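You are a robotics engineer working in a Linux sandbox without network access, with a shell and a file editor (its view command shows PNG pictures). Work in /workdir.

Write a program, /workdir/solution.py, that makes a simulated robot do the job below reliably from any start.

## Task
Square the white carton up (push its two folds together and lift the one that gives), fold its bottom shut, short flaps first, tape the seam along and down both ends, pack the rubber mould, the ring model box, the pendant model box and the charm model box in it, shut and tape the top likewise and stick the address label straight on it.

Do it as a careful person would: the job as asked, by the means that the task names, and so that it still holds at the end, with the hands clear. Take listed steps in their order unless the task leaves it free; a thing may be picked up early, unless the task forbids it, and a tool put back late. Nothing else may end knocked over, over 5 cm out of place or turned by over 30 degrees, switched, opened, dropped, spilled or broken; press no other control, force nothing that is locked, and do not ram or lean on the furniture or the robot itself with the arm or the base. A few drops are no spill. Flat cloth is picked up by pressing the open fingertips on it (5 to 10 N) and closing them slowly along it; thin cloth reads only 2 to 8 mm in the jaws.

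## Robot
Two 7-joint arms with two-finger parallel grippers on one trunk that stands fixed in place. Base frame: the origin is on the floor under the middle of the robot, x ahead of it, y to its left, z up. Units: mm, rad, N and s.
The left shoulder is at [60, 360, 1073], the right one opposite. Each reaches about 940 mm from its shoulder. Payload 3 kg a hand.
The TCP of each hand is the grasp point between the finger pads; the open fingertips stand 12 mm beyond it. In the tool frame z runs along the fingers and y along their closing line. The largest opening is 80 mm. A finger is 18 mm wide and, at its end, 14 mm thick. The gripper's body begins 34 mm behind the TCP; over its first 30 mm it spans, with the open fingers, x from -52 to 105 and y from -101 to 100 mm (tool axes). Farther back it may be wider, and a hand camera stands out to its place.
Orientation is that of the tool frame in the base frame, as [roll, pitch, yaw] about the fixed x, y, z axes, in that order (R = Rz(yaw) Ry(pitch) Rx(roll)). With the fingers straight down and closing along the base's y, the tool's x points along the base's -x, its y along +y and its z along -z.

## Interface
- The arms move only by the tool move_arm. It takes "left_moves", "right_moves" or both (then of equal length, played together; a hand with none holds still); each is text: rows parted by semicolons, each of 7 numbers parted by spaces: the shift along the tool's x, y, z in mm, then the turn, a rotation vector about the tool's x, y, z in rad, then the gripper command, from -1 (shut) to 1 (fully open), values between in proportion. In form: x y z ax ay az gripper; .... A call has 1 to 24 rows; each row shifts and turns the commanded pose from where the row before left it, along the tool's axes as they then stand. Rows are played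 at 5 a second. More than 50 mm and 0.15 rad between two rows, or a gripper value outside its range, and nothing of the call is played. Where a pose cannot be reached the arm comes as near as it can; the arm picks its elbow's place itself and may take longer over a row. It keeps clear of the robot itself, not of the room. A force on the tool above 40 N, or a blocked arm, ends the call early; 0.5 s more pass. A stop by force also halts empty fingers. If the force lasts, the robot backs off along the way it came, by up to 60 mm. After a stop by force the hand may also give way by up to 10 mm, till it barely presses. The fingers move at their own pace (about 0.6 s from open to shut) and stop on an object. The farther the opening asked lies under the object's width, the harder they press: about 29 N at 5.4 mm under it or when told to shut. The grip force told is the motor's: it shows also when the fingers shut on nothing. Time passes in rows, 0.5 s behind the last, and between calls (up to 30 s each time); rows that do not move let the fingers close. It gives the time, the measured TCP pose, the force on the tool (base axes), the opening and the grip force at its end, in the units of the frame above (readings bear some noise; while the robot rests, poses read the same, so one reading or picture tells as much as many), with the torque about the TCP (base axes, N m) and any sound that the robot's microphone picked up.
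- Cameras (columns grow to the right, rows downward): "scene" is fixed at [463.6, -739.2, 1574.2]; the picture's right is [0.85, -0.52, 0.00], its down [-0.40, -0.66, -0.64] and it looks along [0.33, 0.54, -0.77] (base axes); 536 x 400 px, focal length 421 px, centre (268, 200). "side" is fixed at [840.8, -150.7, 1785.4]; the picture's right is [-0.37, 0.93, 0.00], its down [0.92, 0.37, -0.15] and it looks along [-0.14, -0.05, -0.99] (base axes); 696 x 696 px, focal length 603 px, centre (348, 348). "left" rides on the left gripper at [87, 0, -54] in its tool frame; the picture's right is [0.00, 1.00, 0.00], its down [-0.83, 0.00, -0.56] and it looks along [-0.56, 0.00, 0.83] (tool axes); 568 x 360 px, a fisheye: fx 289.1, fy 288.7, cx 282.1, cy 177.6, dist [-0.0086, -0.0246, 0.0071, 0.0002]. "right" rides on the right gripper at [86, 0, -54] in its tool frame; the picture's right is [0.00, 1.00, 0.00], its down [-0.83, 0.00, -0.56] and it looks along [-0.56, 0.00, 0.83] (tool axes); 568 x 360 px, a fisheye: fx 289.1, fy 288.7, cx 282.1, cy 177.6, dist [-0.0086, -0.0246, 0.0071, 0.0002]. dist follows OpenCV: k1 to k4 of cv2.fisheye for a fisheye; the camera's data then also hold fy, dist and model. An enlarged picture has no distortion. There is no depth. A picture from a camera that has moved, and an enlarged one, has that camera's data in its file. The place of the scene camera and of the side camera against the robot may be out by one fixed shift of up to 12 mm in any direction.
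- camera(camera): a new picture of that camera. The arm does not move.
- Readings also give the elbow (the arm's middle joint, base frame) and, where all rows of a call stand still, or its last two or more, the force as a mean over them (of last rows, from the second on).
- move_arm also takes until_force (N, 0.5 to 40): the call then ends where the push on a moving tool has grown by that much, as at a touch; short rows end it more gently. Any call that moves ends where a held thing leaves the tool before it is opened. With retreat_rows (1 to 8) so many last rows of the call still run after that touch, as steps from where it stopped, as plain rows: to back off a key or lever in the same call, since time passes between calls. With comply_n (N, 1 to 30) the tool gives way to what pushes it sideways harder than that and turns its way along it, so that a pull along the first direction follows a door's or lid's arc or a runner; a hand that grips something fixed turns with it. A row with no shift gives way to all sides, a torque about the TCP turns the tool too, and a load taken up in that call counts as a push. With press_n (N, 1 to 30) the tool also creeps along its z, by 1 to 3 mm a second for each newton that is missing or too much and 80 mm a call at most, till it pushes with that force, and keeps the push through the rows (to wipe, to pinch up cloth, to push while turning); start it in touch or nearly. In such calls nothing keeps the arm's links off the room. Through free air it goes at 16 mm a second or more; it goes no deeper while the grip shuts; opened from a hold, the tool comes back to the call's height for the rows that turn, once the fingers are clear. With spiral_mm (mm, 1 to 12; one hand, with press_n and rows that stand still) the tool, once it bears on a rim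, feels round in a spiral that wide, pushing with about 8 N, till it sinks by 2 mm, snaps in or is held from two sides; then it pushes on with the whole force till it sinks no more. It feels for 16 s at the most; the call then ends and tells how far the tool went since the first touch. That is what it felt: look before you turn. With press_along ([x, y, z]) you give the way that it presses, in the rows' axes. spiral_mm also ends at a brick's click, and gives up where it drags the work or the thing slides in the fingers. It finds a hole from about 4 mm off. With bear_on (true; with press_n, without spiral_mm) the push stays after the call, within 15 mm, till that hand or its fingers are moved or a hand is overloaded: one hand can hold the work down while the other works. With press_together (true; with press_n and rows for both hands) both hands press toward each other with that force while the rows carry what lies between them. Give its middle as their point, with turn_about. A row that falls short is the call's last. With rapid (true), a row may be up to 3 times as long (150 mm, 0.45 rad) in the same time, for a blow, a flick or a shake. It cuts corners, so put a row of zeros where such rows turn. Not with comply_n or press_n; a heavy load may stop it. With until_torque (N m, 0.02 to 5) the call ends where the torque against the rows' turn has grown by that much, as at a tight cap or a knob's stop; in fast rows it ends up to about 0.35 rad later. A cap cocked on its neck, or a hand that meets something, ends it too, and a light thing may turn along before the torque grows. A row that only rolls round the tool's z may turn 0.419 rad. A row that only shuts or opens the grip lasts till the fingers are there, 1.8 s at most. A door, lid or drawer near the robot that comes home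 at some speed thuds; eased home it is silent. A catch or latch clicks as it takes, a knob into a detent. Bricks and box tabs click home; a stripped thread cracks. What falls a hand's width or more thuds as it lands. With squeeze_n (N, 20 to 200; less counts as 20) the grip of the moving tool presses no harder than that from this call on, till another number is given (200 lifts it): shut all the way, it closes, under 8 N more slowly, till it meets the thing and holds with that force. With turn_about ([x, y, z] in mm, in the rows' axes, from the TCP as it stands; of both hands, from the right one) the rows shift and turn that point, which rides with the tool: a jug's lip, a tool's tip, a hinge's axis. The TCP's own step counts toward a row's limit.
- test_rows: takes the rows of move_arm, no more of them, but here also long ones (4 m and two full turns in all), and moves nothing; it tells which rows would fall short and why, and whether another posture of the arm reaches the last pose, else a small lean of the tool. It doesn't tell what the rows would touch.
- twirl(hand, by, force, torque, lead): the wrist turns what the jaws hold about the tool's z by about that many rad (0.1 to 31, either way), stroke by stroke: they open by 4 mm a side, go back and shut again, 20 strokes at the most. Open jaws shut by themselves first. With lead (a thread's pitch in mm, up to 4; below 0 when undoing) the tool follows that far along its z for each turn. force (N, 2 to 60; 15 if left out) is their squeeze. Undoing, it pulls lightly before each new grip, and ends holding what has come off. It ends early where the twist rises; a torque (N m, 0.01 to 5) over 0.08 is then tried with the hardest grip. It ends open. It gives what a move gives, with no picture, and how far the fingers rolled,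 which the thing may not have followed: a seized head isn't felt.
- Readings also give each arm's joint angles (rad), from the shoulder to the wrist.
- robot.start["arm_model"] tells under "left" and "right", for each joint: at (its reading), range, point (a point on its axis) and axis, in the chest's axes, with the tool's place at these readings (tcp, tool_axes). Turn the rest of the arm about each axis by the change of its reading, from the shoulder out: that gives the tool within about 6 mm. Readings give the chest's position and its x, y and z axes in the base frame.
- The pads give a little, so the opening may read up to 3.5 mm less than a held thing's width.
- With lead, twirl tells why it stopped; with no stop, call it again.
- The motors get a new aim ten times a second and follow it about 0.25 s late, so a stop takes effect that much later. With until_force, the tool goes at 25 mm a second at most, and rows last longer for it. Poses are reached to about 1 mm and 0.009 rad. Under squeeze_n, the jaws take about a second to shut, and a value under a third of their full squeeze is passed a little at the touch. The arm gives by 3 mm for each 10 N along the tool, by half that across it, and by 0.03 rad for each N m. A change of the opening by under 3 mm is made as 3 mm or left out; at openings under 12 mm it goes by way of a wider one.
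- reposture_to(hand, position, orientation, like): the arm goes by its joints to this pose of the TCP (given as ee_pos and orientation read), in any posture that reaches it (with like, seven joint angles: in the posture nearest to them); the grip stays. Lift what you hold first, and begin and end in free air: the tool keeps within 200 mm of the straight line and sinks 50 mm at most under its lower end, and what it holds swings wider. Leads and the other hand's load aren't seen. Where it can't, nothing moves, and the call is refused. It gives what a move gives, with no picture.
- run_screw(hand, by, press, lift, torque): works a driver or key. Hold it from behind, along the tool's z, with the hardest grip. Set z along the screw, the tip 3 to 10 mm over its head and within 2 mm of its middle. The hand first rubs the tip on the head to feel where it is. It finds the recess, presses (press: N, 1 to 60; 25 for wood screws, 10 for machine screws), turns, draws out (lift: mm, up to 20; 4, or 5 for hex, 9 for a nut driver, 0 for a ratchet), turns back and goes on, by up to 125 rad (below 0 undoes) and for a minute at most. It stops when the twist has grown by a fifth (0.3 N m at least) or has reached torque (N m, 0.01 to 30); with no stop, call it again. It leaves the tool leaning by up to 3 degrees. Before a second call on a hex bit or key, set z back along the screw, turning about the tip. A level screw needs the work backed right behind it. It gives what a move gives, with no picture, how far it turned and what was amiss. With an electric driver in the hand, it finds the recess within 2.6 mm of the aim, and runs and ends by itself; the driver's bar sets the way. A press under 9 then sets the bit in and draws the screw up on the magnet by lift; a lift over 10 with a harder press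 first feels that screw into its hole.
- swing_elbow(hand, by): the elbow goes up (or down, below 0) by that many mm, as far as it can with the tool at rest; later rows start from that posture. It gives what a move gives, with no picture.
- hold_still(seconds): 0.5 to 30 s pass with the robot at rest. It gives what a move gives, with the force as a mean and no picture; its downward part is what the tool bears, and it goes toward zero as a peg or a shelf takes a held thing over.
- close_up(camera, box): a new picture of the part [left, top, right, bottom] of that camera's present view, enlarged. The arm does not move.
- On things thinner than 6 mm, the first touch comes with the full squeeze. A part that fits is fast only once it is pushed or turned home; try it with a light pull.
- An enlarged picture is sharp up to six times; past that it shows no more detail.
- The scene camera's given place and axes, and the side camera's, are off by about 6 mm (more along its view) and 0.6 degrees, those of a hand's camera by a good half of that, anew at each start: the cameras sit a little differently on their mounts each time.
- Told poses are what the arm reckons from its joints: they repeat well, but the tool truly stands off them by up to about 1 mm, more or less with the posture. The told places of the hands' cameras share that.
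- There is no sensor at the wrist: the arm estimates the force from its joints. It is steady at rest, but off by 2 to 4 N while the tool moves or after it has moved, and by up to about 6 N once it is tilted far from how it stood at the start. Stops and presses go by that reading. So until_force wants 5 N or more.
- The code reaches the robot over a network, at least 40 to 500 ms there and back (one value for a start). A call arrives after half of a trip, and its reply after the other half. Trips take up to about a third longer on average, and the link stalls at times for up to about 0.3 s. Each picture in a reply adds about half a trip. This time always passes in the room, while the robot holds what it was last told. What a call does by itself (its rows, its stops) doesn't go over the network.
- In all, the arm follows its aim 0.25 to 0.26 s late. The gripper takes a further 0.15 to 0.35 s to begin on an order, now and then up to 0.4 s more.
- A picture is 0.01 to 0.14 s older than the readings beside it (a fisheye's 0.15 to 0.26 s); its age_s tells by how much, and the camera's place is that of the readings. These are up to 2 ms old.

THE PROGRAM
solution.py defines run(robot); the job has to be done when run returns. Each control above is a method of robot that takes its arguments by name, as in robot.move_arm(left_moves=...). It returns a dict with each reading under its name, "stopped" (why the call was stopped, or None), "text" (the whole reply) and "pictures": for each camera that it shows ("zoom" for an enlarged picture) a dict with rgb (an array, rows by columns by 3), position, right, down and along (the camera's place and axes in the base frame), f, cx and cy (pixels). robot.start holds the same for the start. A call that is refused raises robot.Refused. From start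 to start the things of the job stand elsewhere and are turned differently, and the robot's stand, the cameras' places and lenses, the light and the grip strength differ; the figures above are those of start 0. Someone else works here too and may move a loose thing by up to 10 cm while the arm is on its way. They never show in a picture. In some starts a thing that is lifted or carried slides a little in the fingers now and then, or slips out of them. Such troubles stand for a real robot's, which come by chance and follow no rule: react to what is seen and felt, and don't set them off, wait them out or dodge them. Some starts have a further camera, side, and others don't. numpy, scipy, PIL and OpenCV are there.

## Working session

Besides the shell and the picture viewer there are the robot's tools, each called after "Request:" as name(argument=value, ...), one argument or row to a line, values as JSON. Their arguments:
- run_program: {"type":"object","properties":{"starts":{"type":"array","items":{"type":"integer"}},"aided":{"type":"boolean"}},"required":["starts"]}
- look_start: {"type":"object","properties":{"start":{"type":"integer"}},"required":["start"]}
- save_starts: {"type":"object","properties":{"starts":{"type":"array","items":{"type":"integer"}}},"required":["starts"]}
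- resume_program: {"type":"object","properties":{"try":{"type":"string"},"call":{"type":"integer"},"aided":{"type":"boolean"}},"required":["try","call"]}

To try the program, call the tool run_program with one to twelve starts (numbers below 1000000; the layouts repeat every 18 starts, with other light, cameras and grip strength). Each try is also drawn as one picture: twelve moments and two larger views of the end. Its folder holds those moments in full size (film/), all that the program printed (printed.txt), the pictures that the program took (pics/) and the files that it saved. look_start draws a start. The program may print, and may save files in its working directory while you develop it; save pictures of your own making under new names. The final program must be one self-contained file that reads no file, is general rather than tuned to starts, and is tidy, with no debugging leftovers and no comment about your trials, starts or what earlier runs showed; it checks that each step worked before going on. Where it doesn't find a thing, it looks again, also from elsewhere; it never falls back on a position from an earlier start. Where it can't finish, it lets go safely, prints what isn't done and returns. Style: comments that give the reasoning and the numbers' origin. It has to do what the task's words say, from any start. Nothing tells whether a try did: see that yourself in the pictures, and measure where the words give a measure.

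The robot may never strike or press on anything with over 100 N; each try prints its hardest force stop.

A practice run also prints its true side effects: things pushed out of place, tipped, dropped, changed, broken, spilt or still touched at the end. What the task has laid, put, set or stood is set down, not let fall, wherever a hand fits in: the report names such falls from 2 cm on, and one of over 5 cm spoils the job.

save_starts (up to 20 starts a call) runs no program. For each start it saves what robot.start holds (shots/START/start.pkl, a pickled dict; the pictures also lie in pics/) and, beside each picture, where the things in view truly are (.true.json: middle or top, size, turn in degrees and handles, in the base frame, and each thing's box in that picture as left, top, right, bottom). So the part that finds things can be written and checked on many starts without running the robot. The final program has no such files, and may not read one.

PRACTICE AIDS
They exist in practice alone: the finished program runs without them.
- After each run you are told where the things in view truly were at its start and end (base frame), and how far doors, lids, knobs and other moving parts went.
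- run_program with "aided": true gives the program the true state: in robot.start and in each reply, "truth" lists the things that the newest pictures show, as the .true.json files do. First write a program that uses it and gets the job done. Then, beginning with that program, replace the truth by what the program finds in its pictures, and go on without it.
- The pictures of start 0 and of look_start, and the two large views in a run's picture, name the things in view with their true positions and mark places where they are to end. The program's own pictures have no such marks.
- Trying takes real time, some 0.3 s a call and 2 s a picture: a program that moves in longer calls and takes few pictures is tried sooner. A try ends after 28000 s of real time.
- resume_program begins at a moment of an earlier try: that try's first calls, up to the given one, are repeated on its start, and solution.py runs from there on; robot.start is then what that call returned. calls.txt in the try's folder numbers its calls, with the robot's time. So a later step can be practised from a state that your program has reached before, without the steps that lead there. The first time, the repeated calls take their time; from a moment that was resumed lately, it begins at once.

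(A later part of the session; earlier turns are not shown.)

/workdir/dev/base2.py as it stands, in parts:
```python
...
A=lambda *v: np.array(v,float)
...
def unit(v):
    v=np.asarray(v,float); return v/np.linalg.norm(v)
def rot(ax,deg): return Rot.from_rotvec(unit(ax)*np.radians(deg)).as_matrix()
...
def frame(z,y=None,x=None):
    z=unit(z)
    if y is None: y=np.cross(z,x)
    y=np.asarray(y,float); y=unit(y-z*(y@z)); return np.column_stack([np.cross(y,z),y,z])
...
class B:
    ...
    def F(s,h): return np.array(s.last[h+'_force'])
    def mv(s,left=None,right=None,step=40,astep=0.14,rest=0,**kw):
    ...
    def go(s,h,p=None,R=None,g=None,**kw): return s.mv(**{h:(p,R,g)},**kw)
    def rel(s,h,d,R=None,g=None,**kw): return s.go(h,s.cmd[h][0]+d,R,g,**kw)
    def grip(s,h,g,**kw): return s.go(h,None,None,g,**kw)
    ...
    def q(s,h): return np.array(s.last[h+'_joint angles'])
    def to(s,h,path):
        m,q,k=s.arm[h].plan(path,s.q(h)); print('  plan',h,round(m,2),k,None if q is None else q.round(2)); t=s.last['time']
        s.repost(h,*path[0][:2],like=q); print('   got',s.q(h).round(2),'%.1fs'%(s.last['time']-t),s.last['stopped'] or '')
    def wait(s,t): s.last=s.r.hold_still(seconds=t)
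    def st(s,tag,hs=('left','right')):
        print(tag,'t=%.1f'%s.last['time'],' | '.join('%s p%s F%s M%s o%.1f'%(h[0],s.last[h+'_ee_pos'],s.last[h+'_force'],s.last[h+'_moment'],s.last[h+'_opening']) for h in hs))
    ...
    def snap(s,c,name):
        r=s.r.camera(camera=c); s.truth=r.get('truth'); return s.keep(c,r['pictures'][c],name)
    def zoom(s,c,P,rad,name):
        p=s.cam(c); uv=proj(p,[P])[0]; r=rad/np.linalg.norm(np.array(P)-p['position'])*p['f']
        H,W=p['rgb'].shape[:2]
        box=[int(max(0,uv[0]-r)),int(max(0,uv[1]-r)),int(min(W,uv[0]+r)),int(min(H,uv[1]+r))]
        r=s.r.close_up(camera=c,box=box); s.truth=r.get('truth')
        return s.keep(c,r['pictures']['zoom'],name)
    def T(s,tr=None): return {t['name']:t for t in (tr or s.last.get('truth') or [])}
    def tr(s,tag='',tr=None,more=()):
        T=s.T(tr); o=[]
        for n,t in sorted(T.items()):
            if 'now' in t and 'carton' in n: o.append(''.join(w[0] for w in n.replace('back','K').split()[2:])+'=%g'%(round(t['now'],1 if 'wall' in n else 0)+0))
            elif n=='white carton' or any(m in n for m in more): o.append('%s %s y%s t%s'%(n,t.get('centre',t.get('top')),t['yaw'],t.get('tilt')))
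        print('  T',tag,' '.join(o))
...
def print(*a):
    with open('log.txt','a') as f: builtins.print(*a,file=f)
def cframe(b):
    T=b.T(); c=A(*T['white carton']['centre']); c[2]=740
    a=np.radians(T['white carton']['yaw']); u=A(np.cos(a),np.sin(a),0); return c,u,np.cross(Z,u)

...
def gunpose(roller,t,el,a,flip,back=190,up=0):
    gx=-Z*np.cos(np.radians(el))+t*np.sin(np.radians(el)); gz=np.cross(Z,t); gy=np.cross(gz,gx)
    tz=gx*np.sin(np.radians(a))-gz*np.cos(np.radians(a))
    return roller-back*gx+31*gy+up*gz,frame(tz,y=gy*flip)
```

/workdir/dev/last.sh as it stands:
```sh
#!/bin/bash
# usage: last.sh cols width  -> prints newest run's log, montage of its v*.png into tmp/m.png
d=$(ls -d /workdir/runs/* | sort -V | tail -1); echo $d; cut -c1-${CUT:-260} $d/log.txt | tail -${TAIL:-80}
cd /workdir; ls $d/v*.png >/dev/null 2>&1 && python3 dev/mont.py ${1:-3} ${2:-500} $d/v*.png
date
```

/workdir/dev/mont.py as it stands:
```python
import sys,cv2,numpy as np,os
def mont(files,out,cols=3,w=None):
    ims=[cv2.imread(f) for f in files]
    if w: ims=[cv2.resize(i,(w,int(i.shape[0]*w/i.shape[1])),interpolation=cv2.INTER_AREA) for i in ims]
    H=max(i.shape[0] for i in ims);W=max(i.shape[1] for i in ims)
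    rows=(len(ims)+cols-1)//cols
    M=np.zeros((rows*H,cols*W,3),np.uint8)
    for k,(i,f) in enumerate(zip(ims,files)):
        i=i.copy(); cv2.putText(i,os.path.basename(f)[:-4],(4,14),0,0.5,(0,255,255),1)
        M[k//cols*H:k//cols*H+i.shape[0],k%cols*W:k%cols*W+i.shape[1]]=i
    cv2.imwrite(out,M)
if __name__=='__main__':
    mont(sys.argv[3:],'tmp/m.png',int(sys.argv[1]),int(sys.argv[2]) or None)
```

View /workdir/tmp/m.png

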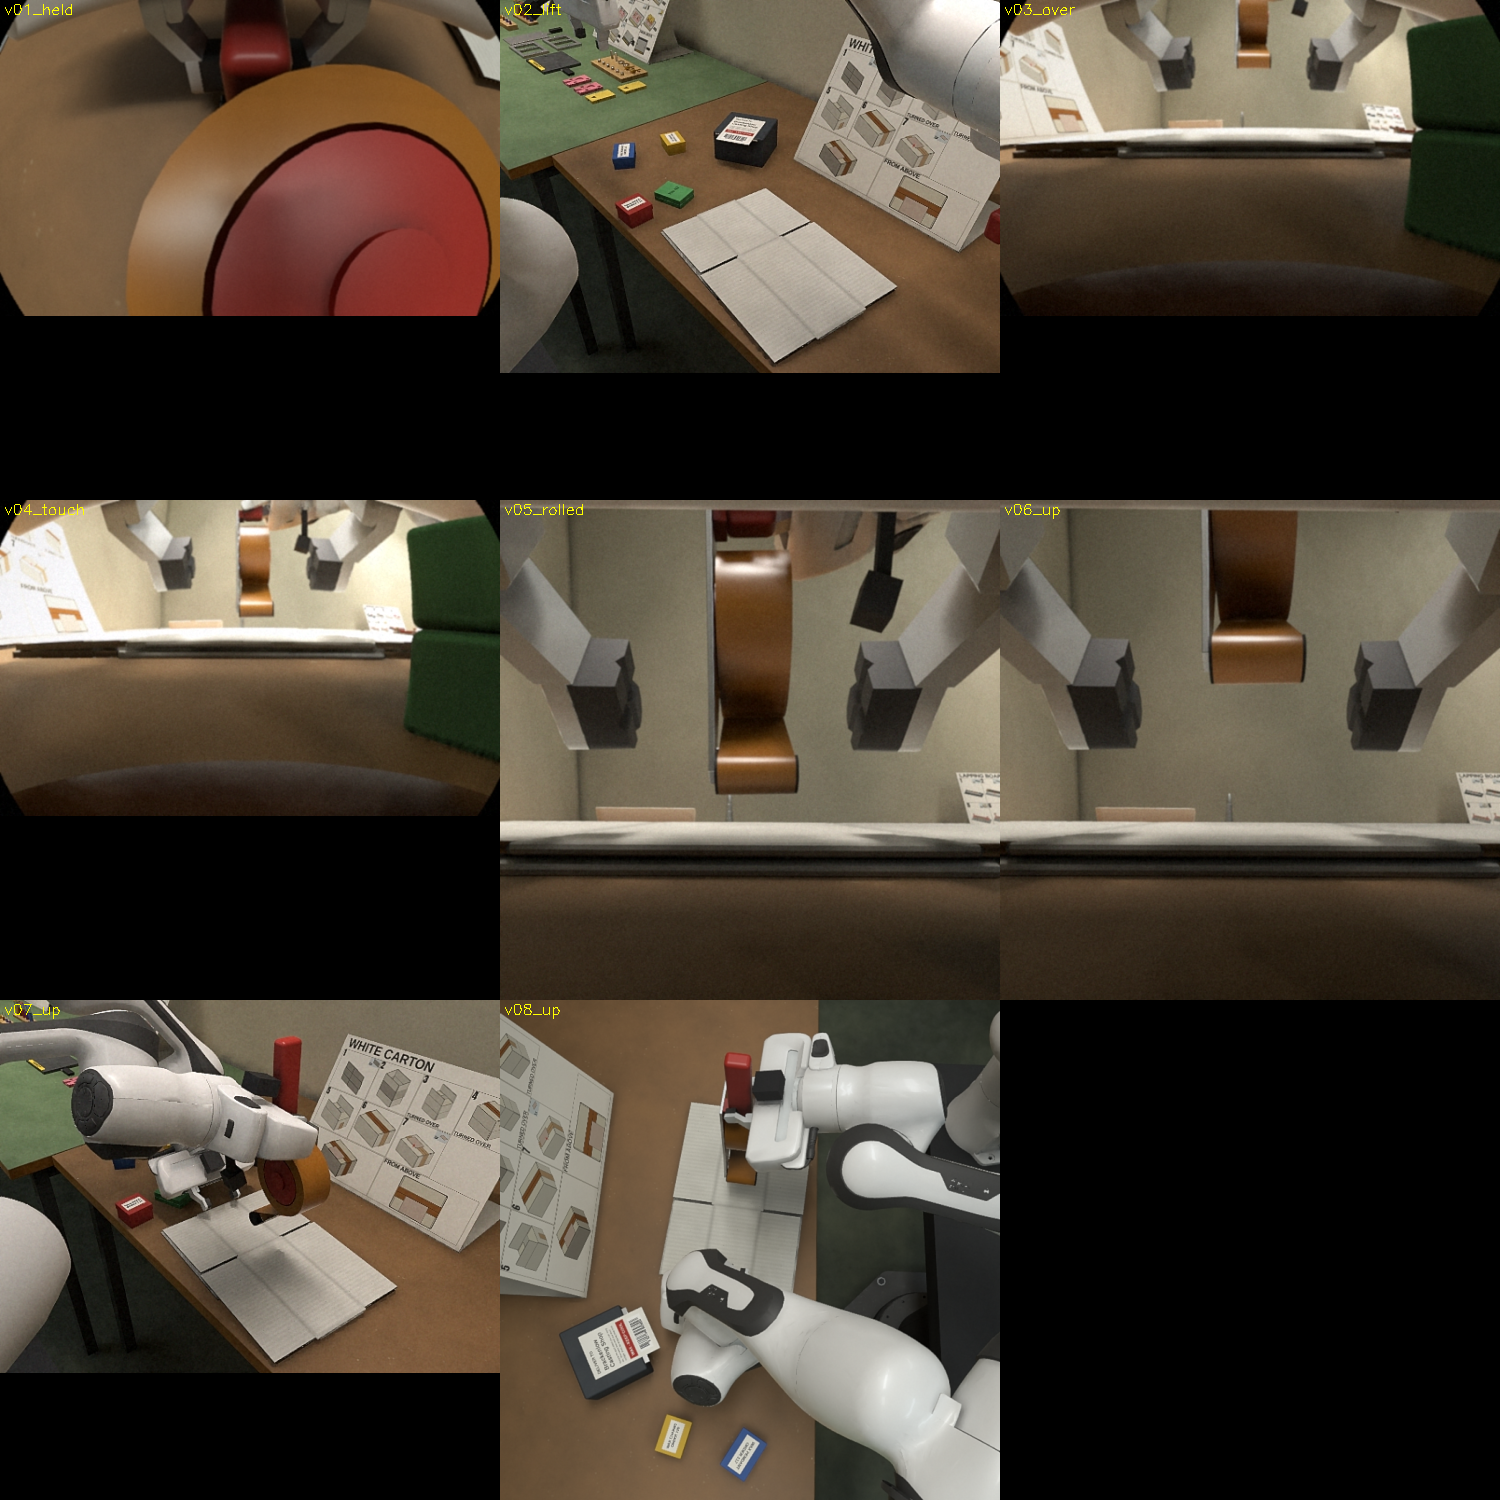

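```bash
cd /workdir; cat > dev/e1.py <<'E'
def run(robot):
    b=B(robot)
    G=A(680,-521,769); Rg=rot(Z,-9); gx,gy,gz=Rg.T; a=0; c=A(541,-111,740); u=rot(Z,-96)@X; v=np.cross(Z,u)
    R=frame(gx*np.sin(np.radians(a))-gz*np.cos(np.radians(a)),y=gy); p=G+Rg@[141.5-182,-19.5,0]
    t=rot(Z,140)@X; P0=c+225*u+90*v; gp=lambda s,z,el: gunpose(P0+t*s+Z*z,t,el,a,1,182)
    b.to('right',[(p+120*Z,R),(p,R),(p+250*Z,R),gp(0,120,0),gp(0,25,0),gp(120,25,0),gp(150,100,-60)]); b.go('right',p,R,60)
    b.grip('right',0); b.st('grip',['right'])
    b.rel('right',250*Z,step=20); b.wait(1); b.st('lift',['right']); b.snap('right','held'); b.tr('',b.truth,['gun'])
    b.go('right',*gp(0,120,0)); b.wait(1); b.st('over',['right']); print(b.q('right'))
    b.go('left',c-80*u+160*Z,rot(v,-33)@frame(-Z,x=-u),80); b.rel('left',-110*Z); b.rel('left',-60*Z,until_force=8); b.rel('left',-5*Z); b.st('hold')
    b.go('right',*gp(0,45,0)); b.go('right',*gp(0,0,0),until_force=8); b.st('touch',['right']); b.rel('right',-4*Z); b.st('press',['right']); b.snap('left','touch'); b.tr('',b.truth,['gun','tape'])
    for i in range(4):
        b.rel('right',t*25,step=10); b.st('roll',['right'])
    b.zoom('left',c+150*u+30*Z,150,'rolled'); print([x for x in b.truth if 'tape' in x['name']])
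    for i in range(3):
        b.rel('right',t*10+15*Z,step=10); b.st('up',['right'])
    b.zoom('left',c+150*u+30*Z,150,'up'); b.snap('scene','up'); b.zoom('side',c+150*u+30*Z,200,'up'); print([x for x in b.truth if 'tape' in x['name']])
E
cat dev/base2.py dev/e1.py > solution.py
```

```text
(no output)
```

Request:
run_program(
  starts=[13],
  aided=true,
)

```text
start 13: the program ran to its end; ended at 38 s after 27 calls; force stops 0; side effects: pc carton left is still touched; pc carton left bottom is still touched; pc gun is still touched; picture: runs/019_start13/film.png
truly, at the start (base frame, mm): white carton middle [541.0, -111.0, 742.0], turned -96.0 degrees; rubber mould middle [510.0, 80.0, 750.0], turned 19.0 degrees; white carton inside top [500.0, -107.0, 818.0], turned -96.0 degrees; ring model box middle [417.0, 76.0, 758.0], turned 2.0 degrees; pendant model box middle [506.0, 281.0, 755.0], turned 59.0 degrees; charm model box middle [623.0, 258.0, 755.0], turned -105.0 degrees; address label middle [719.0, 113.0, 815.0], turned -61.0 degrees; white carton left wall middle [544.0, -81.0, 748.0], turned to 2.0 degrees (shut 90.0, open 0.0); white carton back wall middle [526.0, -261.0, 751.0], turned to 178.0 degrees (shut 90.0, open 0.0); white carton front top flap middle [627.0, -120.0, 742.0], turned to 0.0 degrees (shut 90.0, open 0.0); white carton left top flap middle [626.0, -90.0, 748.0], turned to 0.0 degrees (shut 90.0, open 0.0); white carton back top flap middle [612.0, -269.0, 751.0], turned to 0.0 degrees (shut 90.0, open 0.0); white carton front bottom flap middle [456.0, -103.0, 742.0], turned to 0.0 degrees (shut 90.0, open 0.0); white carton left bottom flap middle [462.0, -73.0, 748.0], turned to 0.0 degrees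 (shut 90.0, open 0.0); white carton back bottom flap middle [440.0, -252.0, 751.0], turned to 0.0 degrees (shut 90.0, open 0.0); white carton right wall middle [523.0, -291.0, 744.0], turned to 2.0 degrees (shut 90.0, open 0.0)
truly, at the end (base frame, mm): white carton middle [542.0, -112.0, 742.0], turned -96.0 degrees; rubber mould middle [510.0, 80.0, 750.0], turned 19.0 degrees; white carton inside top [500.0, -108.0, 818.0], turned -96.0 degrees; ring model box middle [417.0, 76.0, 758.0], turned 2.0 degrees; pendant model box middle [506.0, 281.0, 755.0], turned 59.0 degrees; charm model box middle [623.0, 258.0, 755.0], turned -105.0 degrees; address label middle [719.0, 113.0, 815.0], turned -61.0 degrees; white carton left wall middle [545.0, -82.0, 748.0], turned to 2.0 degrees (shut 90.0, open 0.0); red tape gun middle [544.0, -292.0, 947.0], turned 40.0 degrees; white carton left bottom flap middle [463.0, -74.0, 748.0], turned to 0.0 degrees (shut 90.0, open 0.0); white carton left top flap middle [627.0, -91.0, 748.0], turned to 0.0 degrees (shut 90.0, open 0.0); white carton front bottom flap middle [456.0, -103.0, 742.0], turned to 0.0 degrees (shut 90.0, open 0.0); white carton front top flap middle [628.0, -121.0, 742.0], turned to 0.0 degrees (shut 90.0, open 0.0); white carton back wall middle [526.0, -262.0, 751.0], turned to 178.0 degrees (shut 90.0, open 0.0); white carton back bottom flap middle [441.0, -253.0, 751.0], turned to 0.0 degrees (shut 90.0, open 0.0); white carton back top flap middle [612.0, -270.0, 751.0], turned to 0.5 degrees (shut 90.0, open 0.0)
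truly, parts that move: white carton left wall turns from 90 (shut) to 0 (open) degrees: 2 at the start, 2 to 2 on the way, 2 at the end; white carton back wall turns from 90 (shut) to 0 (open) degrees: 178 at the start, 178 to 178 on the way, 178 at the end; white carton front top flap turns from 90 (shut) to 0 (open) degrees: 0 at the start, 0 to 0 on the way, 0 at the end; white carton left top flap turns from 90 (shut) to 0 (open) degrees: 0 at the start, 0 to 0 on the way, 0 at the end; white carton back top flap turns from 90 (shut) to 0 (open) degrees: 0 at the start, 0 to 0.5 on the way, 0.5 at the end; white carton front bottom flap turns from 90 (shut) to 0 (open) degrees: 0 at the start, 0 to 0 on the way, 0 at the end; white carton left bottom flap turns from 90 (shut) to 0 (open) degrees: 0 at the start, 0 to 0 on the way, 0 at the end; white carton back bottom flap turns from 90 (shut) to 0 (open) degrees: 0 at the start, 0 to 0 on the way, 0 at the end
```

```bash
cd /workdir; CUT=200 dev/last.sh 3 400
```

```text
/workdir/runs/019_start13
  plan right -0.0 3 [-1.06  0.57  0.81  1.99 -0.57  0.82  0.23]
   got [-1.03  0.56  0.78  1.99 -0.55  0.82  0.22] 3.0s 
grip t=5.8 r p[637.8, -533.7, 768.6] F[-1.5, 1.5, -0.6] M[-0.27, -0.49, -0.19] o22.0
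lift t=10.6 r p[635.5, -533.6, 1018.7] F[-0.5, 0.3, -3.8] M[-0.05, 0.27, -0.14] o22.0
  T  red tape gun [678.0, -523.0, 1019.0] y-9.0 t0 white carton [541.0, -111.0, 742.0] y-96.0 t0 Kbf=0 Ktf=0 Kw=178 lbf=0 rbf=0 rtf=0 rw=2
over t=16.9 r p[629.9, -364.0, 1041.5] F[-0.6, -0.2, -4.5] M[0.44, -0.05, 0.14] o22.0
[-1.609  0.62   1.4    2.347  1.6    0.831  0.515]
   STOP stopped in row 2 (left hand): the force on the tool changed by as much as was asked; the c
hold t=24.5 l p[550.1, -31.3, 763.4] F[-0.6, 3.4, 13.4] M[-0.04, 0.3, -0.01] o80.0 | r p[629.6, -364.0, 1041.6] F[-0.3, -0.2, -4.9] M[0.48, 0.0, -0.05] o22.0
   STOP stopped in row 2 (right hand): the force on the tool changed by as much as was asked; the 
touch t=27.6 r p[630.1, -364.6, 946.5] F[-0.2, -0.7, -1.1] M[0.38, 0.09, 0.09] o22.0
press t=28.4 r p[630.5, -364.6, 945.0] F[-0.4, -1.2, 4.2] M[0.4, 0.21, 0.15] o22.0
  T  red tape gun [643.0, -376.0, 904.0] y83.0 t90 white carton [542.0, -112.0, 743.0] y-96.0 t1 Ktf=0 Kw=178 fbf=0 ftf=0 lbf=0 ltf=0 lw=2 rtf=0
roll t=29.9 r p[611.0, -348.1, 945.2] F[3.3, -0.9, 5.4] M[0.47, 0.13, 0.32] o22.0
roll t=31.2 r p[592.4, -332.2, 945.2] F[1.5, -1.6, 7.5] M[0.54, 0.18, 0.21] o22.0
roll t=32.4 r p[573.9, -316.1, 945.4] F[-0.1, -2.0, 8.5] M[0.63, 0.17, 0.01] o22.0
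roll t=33.7 r p[554.2, -299.5, 945.7] F[1.3, -1.2, 9.7] M[0.55, 0.19, 0.2] o22.0
[{'name': 'red tape gun', 'centre': [567.0, -311.0, 905.0], 'size': [307.0, 125.0, 58.0], 'yaw': 82.0, 'tilt': 90, 'foot_top_z': [751.0, 1059.0], 'handles': [[554.0, -301.0, 999.0]]}]
up t=35.0 r p[546.3, -293.9, 956.4] F[-0.3, -0.4, -4.2] M[0.49, 0.04, 0.05] o22.0
up t=36.0 r p[538.7, -287.4, 971.8] F[-0.7, -0.7, -4.1] M[0.38, 0.0, 0.05] o22.0
up t=37.1 r p[531.0, -280.3, 986.8] F[-0.7, 0.0, -4.6] M[0.38, -0.07, 0.09] o22.0
[{'name': 'red tape gun', 'centre': [544.0, -292.0, 947.0], 'size': [307.0, 125.0, 58.0], 'yaw': 41.0, 'tilt': 90, 'foot_top_z': [793.0, 1100.0], 'handles': [[530.0, -281.0, 1040.0]]}]
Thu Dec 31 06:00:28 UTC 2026
```

View /workdir/tmp/m.png

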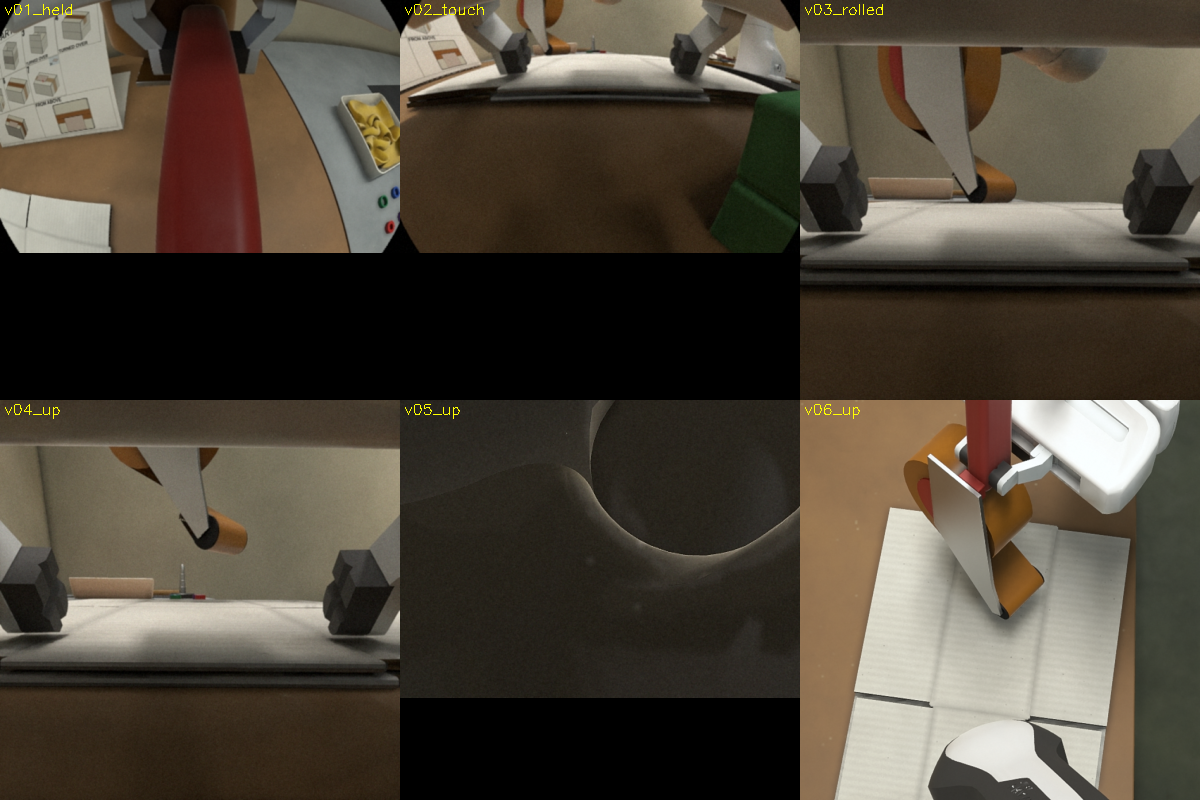

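```bash
cd /workdir
for r in 010 011 015; do echo "## $r"; sed -n '/^def run/,$p' runs/${r}_start13/solution.py; done; cut -c1-200 runs/011_start13/log.txt | head -30; python3 dev/mont.py 3 400 runs/003_start0/leaf?.png
```

```text
## 010
def run(robot):
    b=B(robot)
    c,u,v=cframe(b)
    RL=frame(-Z,x=-u); RR=rot(v,-15)@frame(-Z,x=u); print(RR[:,2]@u)
    pl=c-u*(105+3+9); pr=c+u*(255+3+9)
    b.mv(left=(pl+100*Z,RL,50),right=(pr+100*Z+10*u,RR,50))
    b.mv(left=(pl+13.5*Z,),right=(pr+15*Z+10*u,))
    b.rel('right',-40*u,until_force=6,step=3)
    p0=b.cmd['right'][0]; l0=b.cmd['left'][0]
    def arc(a,pre=0): 
        a=np.radians(a); return p0+150*(np.cos(a)*u+np.sin(a)*Z)-(150+pre)*u-5*Z
    b.mv(left=[(l0+3*u,)],right=[(arc(2,3),),(arc(8,3),)],step=3,rest=2); b.st('sq'); b.tr()
    for k in range(5,16,2):
        b.mv(left=(l0+k*u,),right=(arc(8,k),),step=2,rest=2); b.st('sq'); b.tr()
        if b.T()['white carton left wall']['now']>4: break
    else: return
    b.mv(right=[(arc(a,p),) for a,p in((12,k-2),(16,6-k),(20,4-k),(25,4-k),(30,4-k),(35,4-k),(40,4-k))],step=6); b.st('40'); b.tr()
    p0=p0+u*k
    b.mv(right=[(arc(40,-4),),(arc(30,-8),),(arc(20,-8),)],step=6); b.st('rel'); b.tr()
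    b.wait(5); b.tr('wait')
    b.mv(right=[(arc(30,-5),),(arc(35,3),)]+[(arc(a,3),) for a in (40,45)],step=6); b.st('45'); b.tr()
    def sh(a): return 43-48/np.tan(np.radians(a))
    for aa in((50,55,60),(65,70,75),(80,85,90)):
        b.mv(right=[(arc(a,3-sh(a)),) for a in aa],step=6); b.st(str(aa)); b.tr()
    b.zoom('scene',c+60*u+50*Z,250,'a90')
    b.rel('right',70*u,step=6); b.st('rel'); b.tr()
    b.wait(5); b.tr('wait')
    b.wait(10); b.tr('wait')
    b.zoom('scene',c+60*u+50*Z,250,'rel')
## 011
def run(robot):
    b=B(robot)
    c,u,v=cframe(b)
    p0=b.cmd['right'][0]-150*(np.cos(0.703)*u+np.sin(0.703)*Z)
    def arc(a,pre=0): 
        a=np.radians(a); return p0+150*(np.cos(a)*u+np.sin(a)*Z)-pre*u
    def sh(a): return max(0,43-48/np.tan(np.radians(a)))
    for aa in((45,50,55,60),(65,70,75),(80,85,90)):
        b.mv(right=[(arc(a,-6-sh(a)),) for a in aa],step=6,rest=3); b.st(str(aa)); b.tr()
    b.zoom('scene',c+60*u+50*Z,250,'a90')
    for a in (80,70,60,50,40):
        b.go('right',arc(a,-6-sh(90)),step=6,rest=3); b.st('rel%d'%a); b.tr()
    b.rel('right',70*u,step=6); b.st('rel'); b.tr()
    b.wait(10); b.tr('wait')
    b.zoom('scene',c+60*u+50*Z,250,'rel')
## 015
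def run(robot):
    b=B(robot)
    c,u,v=cframe(b)
    h=c-105*u-44.5*v+112*Z
    def P(a,r=45,off=15):
        a=np.radians(a); d=-v*np.cos(a)+u*np.sin(a); n=-u*np.cos(a)-v*np.sin(a); return h+r*d+off*n
    def R(a): 
        a=np.radians(a); return frame(u*np.cos(a)+v*np.sin(a)-0.05*Z,x=Z)
    b.go('left',P(0,45,80)+80*Z,frame(-Z,x=-v),0)
    b.go('left',None,frame(-Z,x=u),0)
    b.go('left',P(0,45,80),R(20)); b.st('pre'); print(b.last['left_joint angles'])
    for am in (45,90,105):
        b.mv(left=[(P(a),R(np.clip(a,20,62))) for a in range(0,am+1,5)],step=8,rest=3); b.st('fold%d'%am)
        b.snap('left','f'); b.tr('',b.truth)
        b.mv(left=[(P(a,45,20),R(np.clip(a,20,62))) for a in range(am,-1,-5)],step=8,rest=3); b.tr('rel')
    b.zoom('scene',c+50*Z,250,'rel')
    b.go('left',P(0,45,80)+120*Z)
    h=c-50*u-48*v+155*Z
    def P(a,r=45,off=15):
        a=np.radians(a); d=-v*np.cos(a)-Z*np.sin(a); n=Z*np.cos(a)-v*np.sin(a); return h+r*d+off*n
    def R(a): 
        a=np.radians(a); return frame(-Z*np.cos(a)+v*np.sin(a)+0.5*u,x=u)
    b.go('left',P(0,45,80),frame(-Z+v+0.5*u,x=Z))
    R=lambda a: frame(-Z*np.cos(np.radians(a))+v*np.sin(np.radians(a))+0.4*u,x=Z)
    for am in (45,90):
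        b.mv(left=[(P(a),R(np.clip(a,40,70))) for a in range(0,am+1,5)],step=8,rest=3); b.st('long%d'%am)
        b.zoom('scene',c+50*Z,250,'f'); b.tr('',b.truth)
        b.mv(left=[(P(a,45,20),R(np.clip(a,40,70))) for a in range(am,-1,-5)],step=8,rest=3); b.tr('rel')
    b.zoom('scene',c+50*Z,250,'rel')
(45, 50, 55, 60) t=21.1 l p[553.0, 0.1, 753.9] F[1.7, 7.1, 3.2] o50.0 | r p[518.8, -322.3, 878.9] F[-0.8, -5.5, -0.2] o50.0
  T  white carton [542.0, -116.0, 747.0] y-96.0 t3 Kbf=0 Kw=131.8 fbf=0 lbf=0 ltf=0 lw=48.2 rbf=0 rtf=0 rw=48.2
(65, 70, 75) t=23.5 l p[555.3, 4.3, 757.9] F[-0.9, 17.9, 11.2] o50.0 | r p[520.8, -303.8, 894.0] F[-0.7, -13.9, 2.6] o50.0
  T  white carton [543.0, -118.0, 748.0] y-96.0 t3 Kbf=0 Ktf=0 Kw=122.3 lbf=0 ltf=0 lw=57.7 rbf=0 rtf=0 rw=57.7
(80, 85, 90) t=26.0 l p[554.6, 0.9, 756.4] F[2.6, 11.4, 6.5] o50.0 | r p[524.4, -274.8, 901.2] F[0.1, -4.9, 6.7] o50.0
  T  white carton [539.0, -155.0, 742.0] y-96.0 t0 Kbf=0 Ktf=0 Kw=92.2 lbf=0 ltf=0 lw=87.8 rbf=0 rtf=0 rw=87.8
rel80 t=28.6 l p[552.6, -2.1, 754.0] F[2.9, 0.6, 1.3] o50.0 | r p[521.7, -298.8, 896.5] F[-0.3, 0.2, 1.0] o50.0
  T  white carton [539.0, -149.0, 743.0] y-96.0 t0 Kbf=0 Ktf=0 Kw=104 lbf=0 ltf=0 lw=76 rbf=0 rtf=0 rw=76
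rel70 t=30.9 l p[552.6, -2.2, 753.9] F[2.9, -0.6, 1.0] o50.0 | r p[518.6, -323.5, 890.1] F[1.2, 1.3, 0.7] o50.0
  T  white carton [541.0, -131.0, 742.0] y-96.0 t0 Kbf=0 Ktf=0 Kw=147.6 lbf=0 ltf=0 lw=32.4 rbf=0 rtf=0 rw=32.4
rel60 t=33.2 l p[552.6, -2.2, 753.9] F[2.4, -0.6, 1.6] o50.0 | r p[516.4, -347.3, 879.0] F[-0.3, 1.3, 0.7] o50.0
  T  white carton [541.0, -131.0, 742.0] y-96.0 t0 Kbf=0 Ktf=0 Kw=147.6 lbf=0 ltf=0 lw=32.4 rbf=0 rtf=0 rw=32.4
rel50 t=35.4 l p[552.6, -2.2, 753.9] F[2.3, -0.6, 1.6] o50.0 | r p[513.8, -368.4, 864.4] F[-0.5, 1.5, 0.9] o50.0
  T  white carton [541.0, -131.0, 742.0] y-96.0 t0 Kbf=0 Ktf=0 Kw=147.6 lbf=0 ltf=0 lw=32.4 rbf=0 rtf=0 rw=32.4
rel40 t=37.7 l p[552.6, -2.2, 753.9] F[1.8, -0.4, 2.4] o50.0 | r p[512.3, -387.1, 845.9] F[-0.4, 1.2, 1.2] o50.0
  T  white carton [541.0, -131.0, 742.0] y-96.0 t0 Kw=147.6 fbf=0 ftf=0 lbf=0 ltf=0 lw=32.4 rbf=0 rtf=0 rw=32.4
rel t=40.7 l p[552.6, -2.2, 753.9] F[1.9, -0.2, 2.5] o50.0 | r p[504.3, -456.3, 846.0] F[0.5, 1.2, 1.0] o50.0
  T  white carton [541.0, -131.0, 742.0] y-96.0 t0 Kw=147.6 fbf=0 ftf=0 lbf=0 ltf=0 lw=32.4 rbf=0 rtf=0 rw=32.4
  T wait white carton [541.0, -131.0, 742.0] y-96.0 t0 Kw=147.6 fbf=0 ftf=0 lbf=0 ltf=0 lw=32.4 rbf=0 rtf=0 rw=32.4
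```

View /workdir/tmp/m.png

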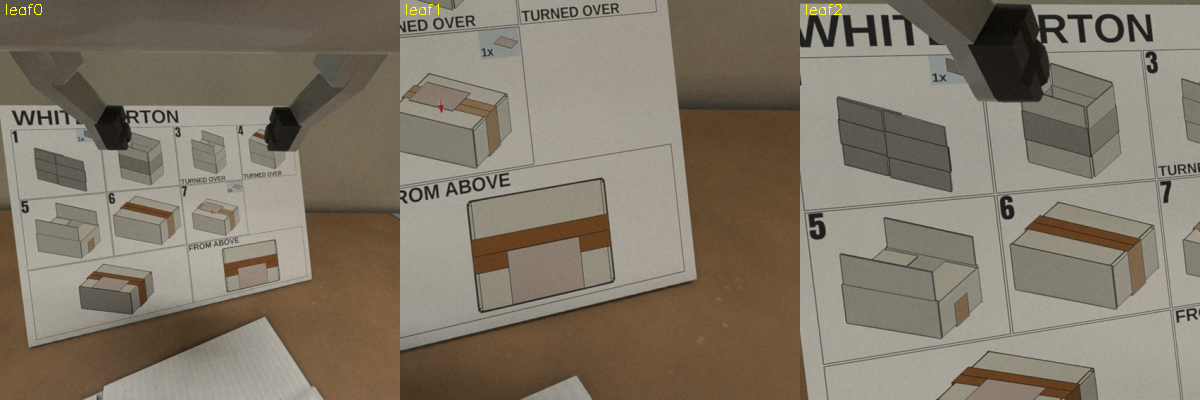

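```bash
cd /workdir; cat >> dev/base2.py <<'E'
sin=lambda a: np.sin(np.radians(a)); cos=lambda a: np.cos(np.radians(a))
def lean(d,tilt,flip=1):
    z=unit(d)*sin(tilt)-Z*cos(tilt); return frame(z,y=flip*np.cross(Z,d))
def look(b,name=None,P=None,rad=220,cam='scene'):
    if P is None: r=b.r.camera(camera=cam); b.truth=r['truth']
    else: b.zoom(cam,P,rad,name)
    b.last['truth']=b.truth; b.tr(name)
def square(b,c,u,v,shift=110):
    RL=lean(u,0); RR=lean(-u,-15)
    pl=c-u*117; pr=c+u*277
    b.mv(left=(pl+100*Z,RL,50),right=(pr+100*Z,RR,50))
    b.mv(left=(pl+13.5*Z,),right=(pr+15*Z,))
    b.rel('right',-40*u,until_force=6,step=3)
    p0=b.cmd['right'][0]; l0=b.cmd['left'][0]
    arc=lambda a,pre=0: p0+150*(cos(a)*u+sin(a)*Z)-(150+pre)*u-5*Z
    b.mv(left=[(l0+3*u,)],right=[(arc(2,3),),(arc(8,3),)],step=3,rest=2)
    for k in range(5,16,2):
        b.mv(left=(l0+k*u,),right=(arc(8,k),),step=2,rest=2); b.st('sq')
        if b.T()['white carton left wall']['now']>4: break
    else: return
    L=[];Rr=[]
    for a in range(12,91,6):
        s=k+shift*np.clip((a-12)/60,0,1); R=lean(u,np.clip((a-36)*0.9,0,30)); n=u*sin(a)-Z*cos(a)
        tip=l0+s*u+9*u-12*Z; p=tip-R@[-9,0,12]; p[2]=741.5+12*cos(30 if a>36 else 0)+9*(R[:,2]@u)
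        over=max(0,(p+R@[-52,0,-38]-tip)@n)/sin(a)
        L.append((p-over*u,R)); Rr.append((arc(a,4 if a==12 else 0)+s*u,))
    for i in range(0,len(L),3):
        b.mv(left=L[i:i+3],right=Rr[i:i+3],step=8); b.st('arc'); b.tr()
E
cat > dev/e1.py <<'E'
def run(robot):
    b=B(robot); c,u,v=cframe(b)
    square(b,c,u,v)
    b.rel('right',b.cmd['right'][1][:,2]*50,until_force=8,step=4); b.st('cradle'); b.tr()
    b.rel('right',-5*Z); b.st('press'); 
    b.rel('left',-30*u+50*Z); b.st('off'); look(b,'sq',c+110*u+60*Z); c,u,v=cframe(b)
    h=c-105*u-44.5*v+62*Z
    P=lambda a,r=55,off=18: h+r*(-v*cos(a)+u*sin(a))+off*(-u*cos(a)-v*sin(a))
    R=lambda a: lean(u*cos(a)+v*sin(a),55)
    b.go('left',P(0,55,60),R(10),0)
    for a0,am in ((0,60),(60,90),(90,100),(100,115),(115,130)):
        b.mv(left=[(P(a),R(np.clip(a*0.7,10,80))) for a in range(a0,am+1,5)],step=8,rest=3); b.st('fold%d'%am); look(b,cam='left')
        if np.linalg.norm(b.F('left'))>12: break
    look(b,'fold',c+60*Z)
    b.mv(left=[(P(a),R(np.clip(a*0.7,10,80))) for a in range(am,20,-10)]); b.rel('left',-60*u+100*Z); look(b,'rel',c+60*Z)
E
cat dev/base2.py dev/e1.py > solution.py
```

```text
(no output)
```

Request:
run_program(
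  starts=[13],
  aided=true,
)

```text
start 13: the program ran to its end; ended at 38 s after 31 calls; force stops 1, the hardest at 40 N; side effects: pc carton right is still touched; picture: runs/020_start13/film.png
truly, at the start (base frame, mm): white carton middle [541.0, -111.0, 742.0], turned -96.0 degrees; rubber mould middle [510.0, 80.0, 750.0], turned 19.0 degrees; white carton inside top [500.0, -107.0, 818.0], turned -96.0 degrees; ring model box middle [417.0, 76.0, 758.0], turned 2.0 degrees; pendant model box middle [506.0, 281.0, 755.0], turned 59.0 degrees; charm model box middle [623.0, 258.0, 755.0], turned -105.0 degrees; address label middle [719.0, 113.0, 815.0], turned -61.0 degrees; white carton left wall middle [544.0, -81.0, 748.0], turned to 2.0 degrees (shut 90.0, open 0.0); white carton back wall middle [526.0, -261.0, 751.0], turned to 178.0 degrees (shut 90.0, open 0.0); white carton front top flap middle [627.0, -120.0, 742.0], turned to 0.0 degrees (shut 90.0, open 0.0); white carton left top flap middle [626.0, -90.0, 748.0], turned to 0.0 degrees (shut 90.0, open 0.0); white carton back top flap middle [612.0, -269.0, 751.0], turned to 0.0 degrees (shut 90.0, open 0.0); white carton front bottom flap middle [456.0, -103.0, 742.0], turned to 0.0 degrees (shut 90.0, open 0.0); white carton left bottom flap middle [462.0, -73.0, 748.0], turned to 0.0 degrees (shut 90.0, open 0.0); white carton back bottom flap middle [440.0, -252.0, 751.0], turned to 0.0 degrees (shut 90.0, open 0.0); white carton right wall middle [523.0, -291.0, 744.0], turned to 2.0 degrees (shut 90.0, open 0.0)
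truly, at the end (base frame, mm): white carton middle [533.0, -227.0, 742.0], turned -97.0 degrees; rubber mould middle [510.0, 80.0, 750.0], turned 19.0 degrees; white carton inside top [492.0, -222.0, 819.0], turned -97.0 degrees; ring model box middle [402.0, 77.0, 758.0], turned -1.0 degrees; pendant model box middle [506.0, 281.0, 755.0], turned 59.0 degrees; charm model box middle [623.0, 258.0, 755.0], turned -105.0 degrees; address label middle [719.0, 113.0, 815.0], turned -61.0 degrees; white carton right wall middle [521.0, -330.0, 819.0], turned to 92.6 degrees (shut 90.0, open 0.0); white carton left bottom flap middle [465.0, -118.0, 819.0], turned to 15.6 degrees (shut 90.0, open 0.0); white carton right bottom flap middle [439.0, -320.0, 819.0], turned to -0.0 degrees (shut 90.0, open 0.0); white carton right top flap middle [603.0, -340.0, 818.0], turned to -0.0 degrees (shut 90.0, open 0.0); white carton back wall middle [534.0, -220.0, 895.0], turned to 87.4 degrees (shut 90.0, open 0.0); white carton left wall middle [547.0, -117.0, 819.0], turned to 92.6 degrees (shut 90.0, open 0.0); white carton back bottom flap middle [448.0, -210.0, 896.0], turned to -0.4 degrees (shut 90.0, open 0.0); white carton back top flap middle [620.0, -231.0, 895.0], turned to 0.0 degrees (shut 90.0, open 0.0); white carton front bottom flap middle [448.0, -217.0, 742.0], turned to 0.0 degrees (shut 90.0, open 0.0)
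truly, parts that move: white carton left wall turns from 90 (shut) to 0 (open) degrees: 2 at the start, 2 to 93.7 on the way, 92.6 at the end; white carton back wall turns from 90 (shut) to 0 (open) degrees: 178 at the start, 86.3 to 178 on the way, 87.4 at the end; white carton front top flap turns from 90 (shut) to 0 (open) degrees: 0 at the start, 0 to 0 on the way, 0 at the end; white carton left top flap turns from 90 (shut) to 0 (open) degrees: 0 at the start, 0 to 0 on the way, -0 at the end; white carton back top flap turns from 90 (shut) to 0 (open) degrees: 0 at the start, 0 to 0 on the way, 0 at the end; white carton front bottom flap turns from 90 (shut) to 0 (open) degrees: 0 at the start, 0 to 0.1 on the way, 0 at the end; white carton left bottom flap turns from 90 (shut) to 0 (open) degrees: 0 at the start, 0 to 32.9 on the way, 15.6 at the end; white carton back bottom flap turns from 90 (shut) to 0 (open) degrees: 0 at the start, -0.4 to 0 on the way, -0.4 at the end
```

```bash
cd /workdir; CUT=200 dev/last.sh 3 400 | sed 's/ M\[[^]]*\]//g'
```

```text
/workdir/runs/020_start13
   STOP stopped in row 9 (right hand): the force on the tool changed by as much as was asked; the 
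sq t=10.8 l p[554.4, 7.3, 753.9] F[2.2, 11.5, 3.8] o50.0 | r p[513.8, -366.5, 769.6] F[-0.8, -11.7, 0.6] o50.0
sq t=12.3 l p[554.8, 7.0, 754.1] F[1.3, 14.9, 4.7] o50.0 | r p[513.9, -366.5, 770.0] F[-0.4, -14.5, 0.6] o50.0
sq t=13.7 l p[554.9, 6.9, 754.0] F[2.8, 18.1, 4.0] o50.0 | r p[513.7, -366.0, 769.9] F[-1.4, -20.0, 1.5] o50.0
arc t=15.8 l p[551.5, -20.3, 753.8] F[1.1, 9.9, 2.2] o50.0 | r p[511.6, -389.1, 810.3] F[-0.2, -6.1, 1.2] o50.0
  T  white carton [540.0, -133.0, 754.0] y-96.0 t7 Kbf=0 Kw=172.8 fbf=0 lbf=0 ltf=0 lw=7.2 rbf=0 rtf=0 rw=7.2
arc t=17.6 l p[547.8, -54.8, 753.4] F[-0.3, 6.3, 4.1] o49.8 | r p[511.7, -394.7, 850.4] F[-0.3, -2.5, 0.3] o50.0
  T  white carton [537.0, -170.0, 742.0] y-96.0 t0 Kbf=0 Ktf=0 Kw=138.5 lbf=0 ltf=0 lw=41.5 rbf=0 rtf=0 rw=41.5
   STOP stopped in row 6 (left hand): the force on the tool passed its limit at 40 N (the readings
arc t=19.7 l p[544.3, -83.6, 754.9] F[1.4, 2.7, -0.1] o50.0 | r p[511.5, -392.1, 879.8] F[-0.1, -1.5, -0.5] o50.0
  T  white carton [533.0, -201.0, 744.0] y-96.0 t1 Kbf=0 Ktf=0 Kw=119.9 lbf=0 ltf=0 lw=60.1 rbf=0 rtf=0 rw=60.1
arc t=21.6 l p[542.3, -108.2, 756.6] F[3.3, 3.7, 0.4] o50.0 | r p[514.5, -368.0, 897.0] F[0.3, -2.0, 1.8] o50.0
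  T  white carton [531.0, -227.0, 747.0] y-96.0 t3 Kbf=0 Ktf=0 Kw=97.5 lbf=0 ltf=0 lw=82.5 rbf=0 rtf=0 rw=82.5
arc t=23.0 l p[542.7, -96.1, 755.6] F[0.9, 2.6, 0.7] o50.0 | r p[517.0, -337.9, 899.8] F[-0.1, -3.0, 2.1] o50.0
  T  white carton [530.0, -229.0, 744.0] y-96.0 t1 Kbf=0 Ktf=0 Kw=86.3 lbf=0 ltf=0 lw=93.7 rbf=0 rtf=0 rw=93.7
   STOP stopped in row 5 (right hand): the force on the tool changed by as much as was asked; the 
cradle t=24.6 l p[542.8, -94.9, 755.5] F[0.5, 3.2, 1.5] o50.0 | r p[517.7, -340.0, 891.0] F[-1.1, -2.2, 2.1] o50.0
  T  white carton [531.0, -226.0, 743.0] y-96.0 t1 Kbf=0 Ktf=0 Kw=87.8 lbf=0 ltf=0 lw=92.2 rbf=0 rtf=0 rw=92.2
press t=25.5 l p[542.9, -94.6, 755.8] F[0.3, 4.1, 1.6] o50.0 | r p[517.7, -339.1, 891.0] F[-2.2, -2.7, 12.8] o50.0
off t=26.5 l p[545.6, -65.0, 805.8] F[2.1, 0.9, 1.4] o50.0 | r p[517.8, -338.3, 890.8] F[-2.8, -1.1, 12.8] o50.0
  T sq white carton [531.0, -226.0, 742.0] y-96.0 t0 Kbf=0 Ktf=0 Kw=87.8 lbf=0 ltf=0 lw=92.2 rbf=0 rtf=0 rw=92.2
   ! left hand out of reach, approached as far as the arm can : row 13 (row 13: joint 6 at its end (1 is at the shoulder); short by 5.0 mm and 0.07 rad)
fold60 t=31.4 l p[442.5, -120.0, 802.8] F[1.2, 7.9, 3.2] o0.0 | r p[518.2, -339.2, 890.8] F[-0.9, -3.0, 12.9] o50.0
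  T None white carton [531.0, -227.0, 742.0] y-96.0 t0 Kbf=0 Ktf=0 Kw=88.1 fbf=0 lbf=30 lw=91.9 rbf=0 rtf=0 rw=91.9
   ! left hand out of reach, approached as far as the arm can : row 1 (row 1: joint 6 at its end (1 is at the shoulder); short by 7.0 mm and 0.087 rad)
fold90 t=32.5 l p[442.8, -120.0, 802.8] F[1.0, 7.6, 1.7] o0.0 | r p[518.3, -338.9, 890.8] F[-0.9, -2.6, 12.5] o50.0
  T None white carton [531.0, -227.0, 742.0] y-96.0 t0 Kbf=0 Ktf=0 Kw=88 fbf=0 lbf=30 lw=92 rbf=0 rtf=0 rw=92
   ! left hand out of reach, approached as far as the arm can : row 1 (row 1: joint 6 at its end (1 is at the shoulder); short by 7.0 mm and 0.087 rad)
fold100 t=33.5 l p[443.4, -120.8, 803.6] F[1.3, 6.1, 1.9] o0.0 | r p[518.4, -338.9, 890.8] F[-0.5, -2.7, 12.9] o50.0
  T None white carton [531.0, -227.0, 742.0] y-96.0 t0 Kbf=0 Ktf=0 Kw=87.7 fbf=0 lbf=32 lw=92.3 rbf=0 rtf=0 rw=92.3
   ! left hand out of reach, approached as far as the arm can : row 1 (row 1: joint 6 at its end (1 is at the shoulder); short by 7.0 mm and 0.087 rad)
fold115 t=34.6 l p[443.5, -121.1, 802.8] F[2.1, 6.4, 2.3] o0.0 | r p[518.5, -338.9, 890.8] F[-0.2, -2.6, 12.7] o50.0
  T None white carton [531.0, -227.0, 742.0] y-96.0 t0 Kbf=0 Ktf=0 Kw=87.9 fbf=0 lbf=32 lw=92.1 rbf=0 rtf=0 rw=92.1
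   ! left hand out of reach, approached as far as the arm can : row 1 (row 1: joint 6 at its end (1 is at the shoulder); short by 7.0 mm and 0.105 rad)
fold130 t=35.7 l p[444.1, -121.5, 803.5] F[0.7, 6.3, 0.6] o0.0 | r p[518.5, -339.0, 890.8] F[-0.1, -2.9, 12.5] o50.0
  T None white carton [532.0, -227.0, 742.0] y-96.0 t0 Kbf=0 Ktf=0 Kw=87.7 fbf=0 lbf=33 lw=92.3 rbf=0 rtf=0 rw=92.3
  T fold white carton [532.0, -227.0, 742.0] y-96.0 t0 Kbf=0 Ktf=0 Kw=87.7 fbf=0 lbf=33 lw=92.3 rbf=0 rtf=0 rw=92.3
   ! left hand out of reach, approached as far as the arm can : row 1 (row 1: joint 6 at its end (1 is at the shoulder); short by 10.0 mm and 0.122 rad)
  T rel white carton [533.0, -227.0, 742.0] y-97.0 t0 Kbf=0 Ktf=0 Kw=87.4 fbf=0 lbf=16 lw=92.6 rbf=0 rtf=0 rw=92.6
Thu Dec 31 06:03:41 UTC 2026
```

View /workdir/tmp/m.png

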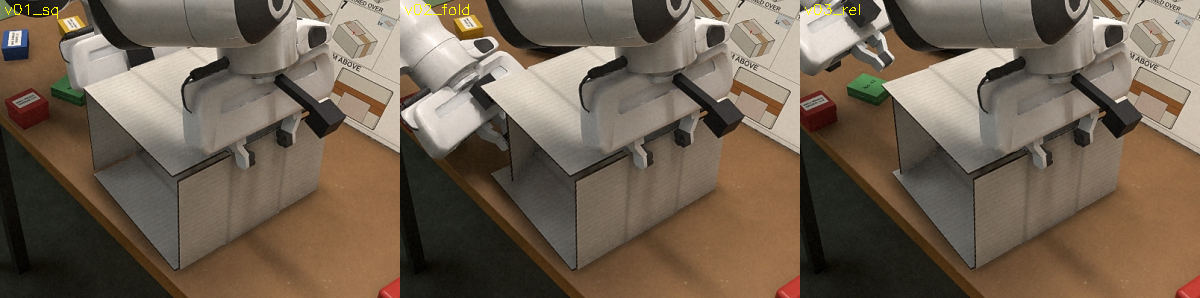

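```bash
cd /workdir; cut -c1-60 runs/020_start13/calls.txt | sed -n 8,22p; grep -h " T " runs/014_start13/log.txt | grep -o " lw=[0-9.]*" | tr -d '\n'
cat > dev/e1.py <<'E'
def run(robot):
    b=B(robot); look(b); c,u,v=cframe(b)
    b.rel('left',200*Z); b.rel('left',300*Y)
    p0=b.cmd['right'][0]-150*(cos(92)*u+sin(92)*Z)
    for a in (98,104,110,116,125,135):
        b.go('right',p0+150*(cos(a)*u+sin(a)*Z)-3*Z,step=5,rest=2); b.st(a,['right']); b.tr()
        if np.linalg.norm(b.F('right'))>25: break
    look(b,'over',c+50*Z)
    b.mv(right=[(p0+152*(cos(k)*u+sin(k)*Z),) for k in range(a,50,-8)],step=10); b.rel('right',50*u+50*Z); look(b,'rel',c+50*Z)
E
cat dev/base2.py dev/e1.py > solution.py
```

```text
8 15.8 s move_arm
9 17.6 s move_arm
10 19.7 s move_arm
11 21.6 s move_arm
12 23.0 s move_arm
13 24.6 s move_arm
14 25.5 s move_arm
15 26.5 s move_arm
16 26.6 s close_up
17 28.2 s move_arm
18 31.4 s move_arm
19 31.6 s camera
20 32.5 s move_arm
21 32.6 s camera
22 33.5 s move_arm
 lw=83.3 lw=86.5 lw=87 lw=74 lw=82.5 lw=88.7 lw=88.7 lw=92 lw=46.2 lw=46.2 lw=46.2 lw=46.2 lw=46.2
```

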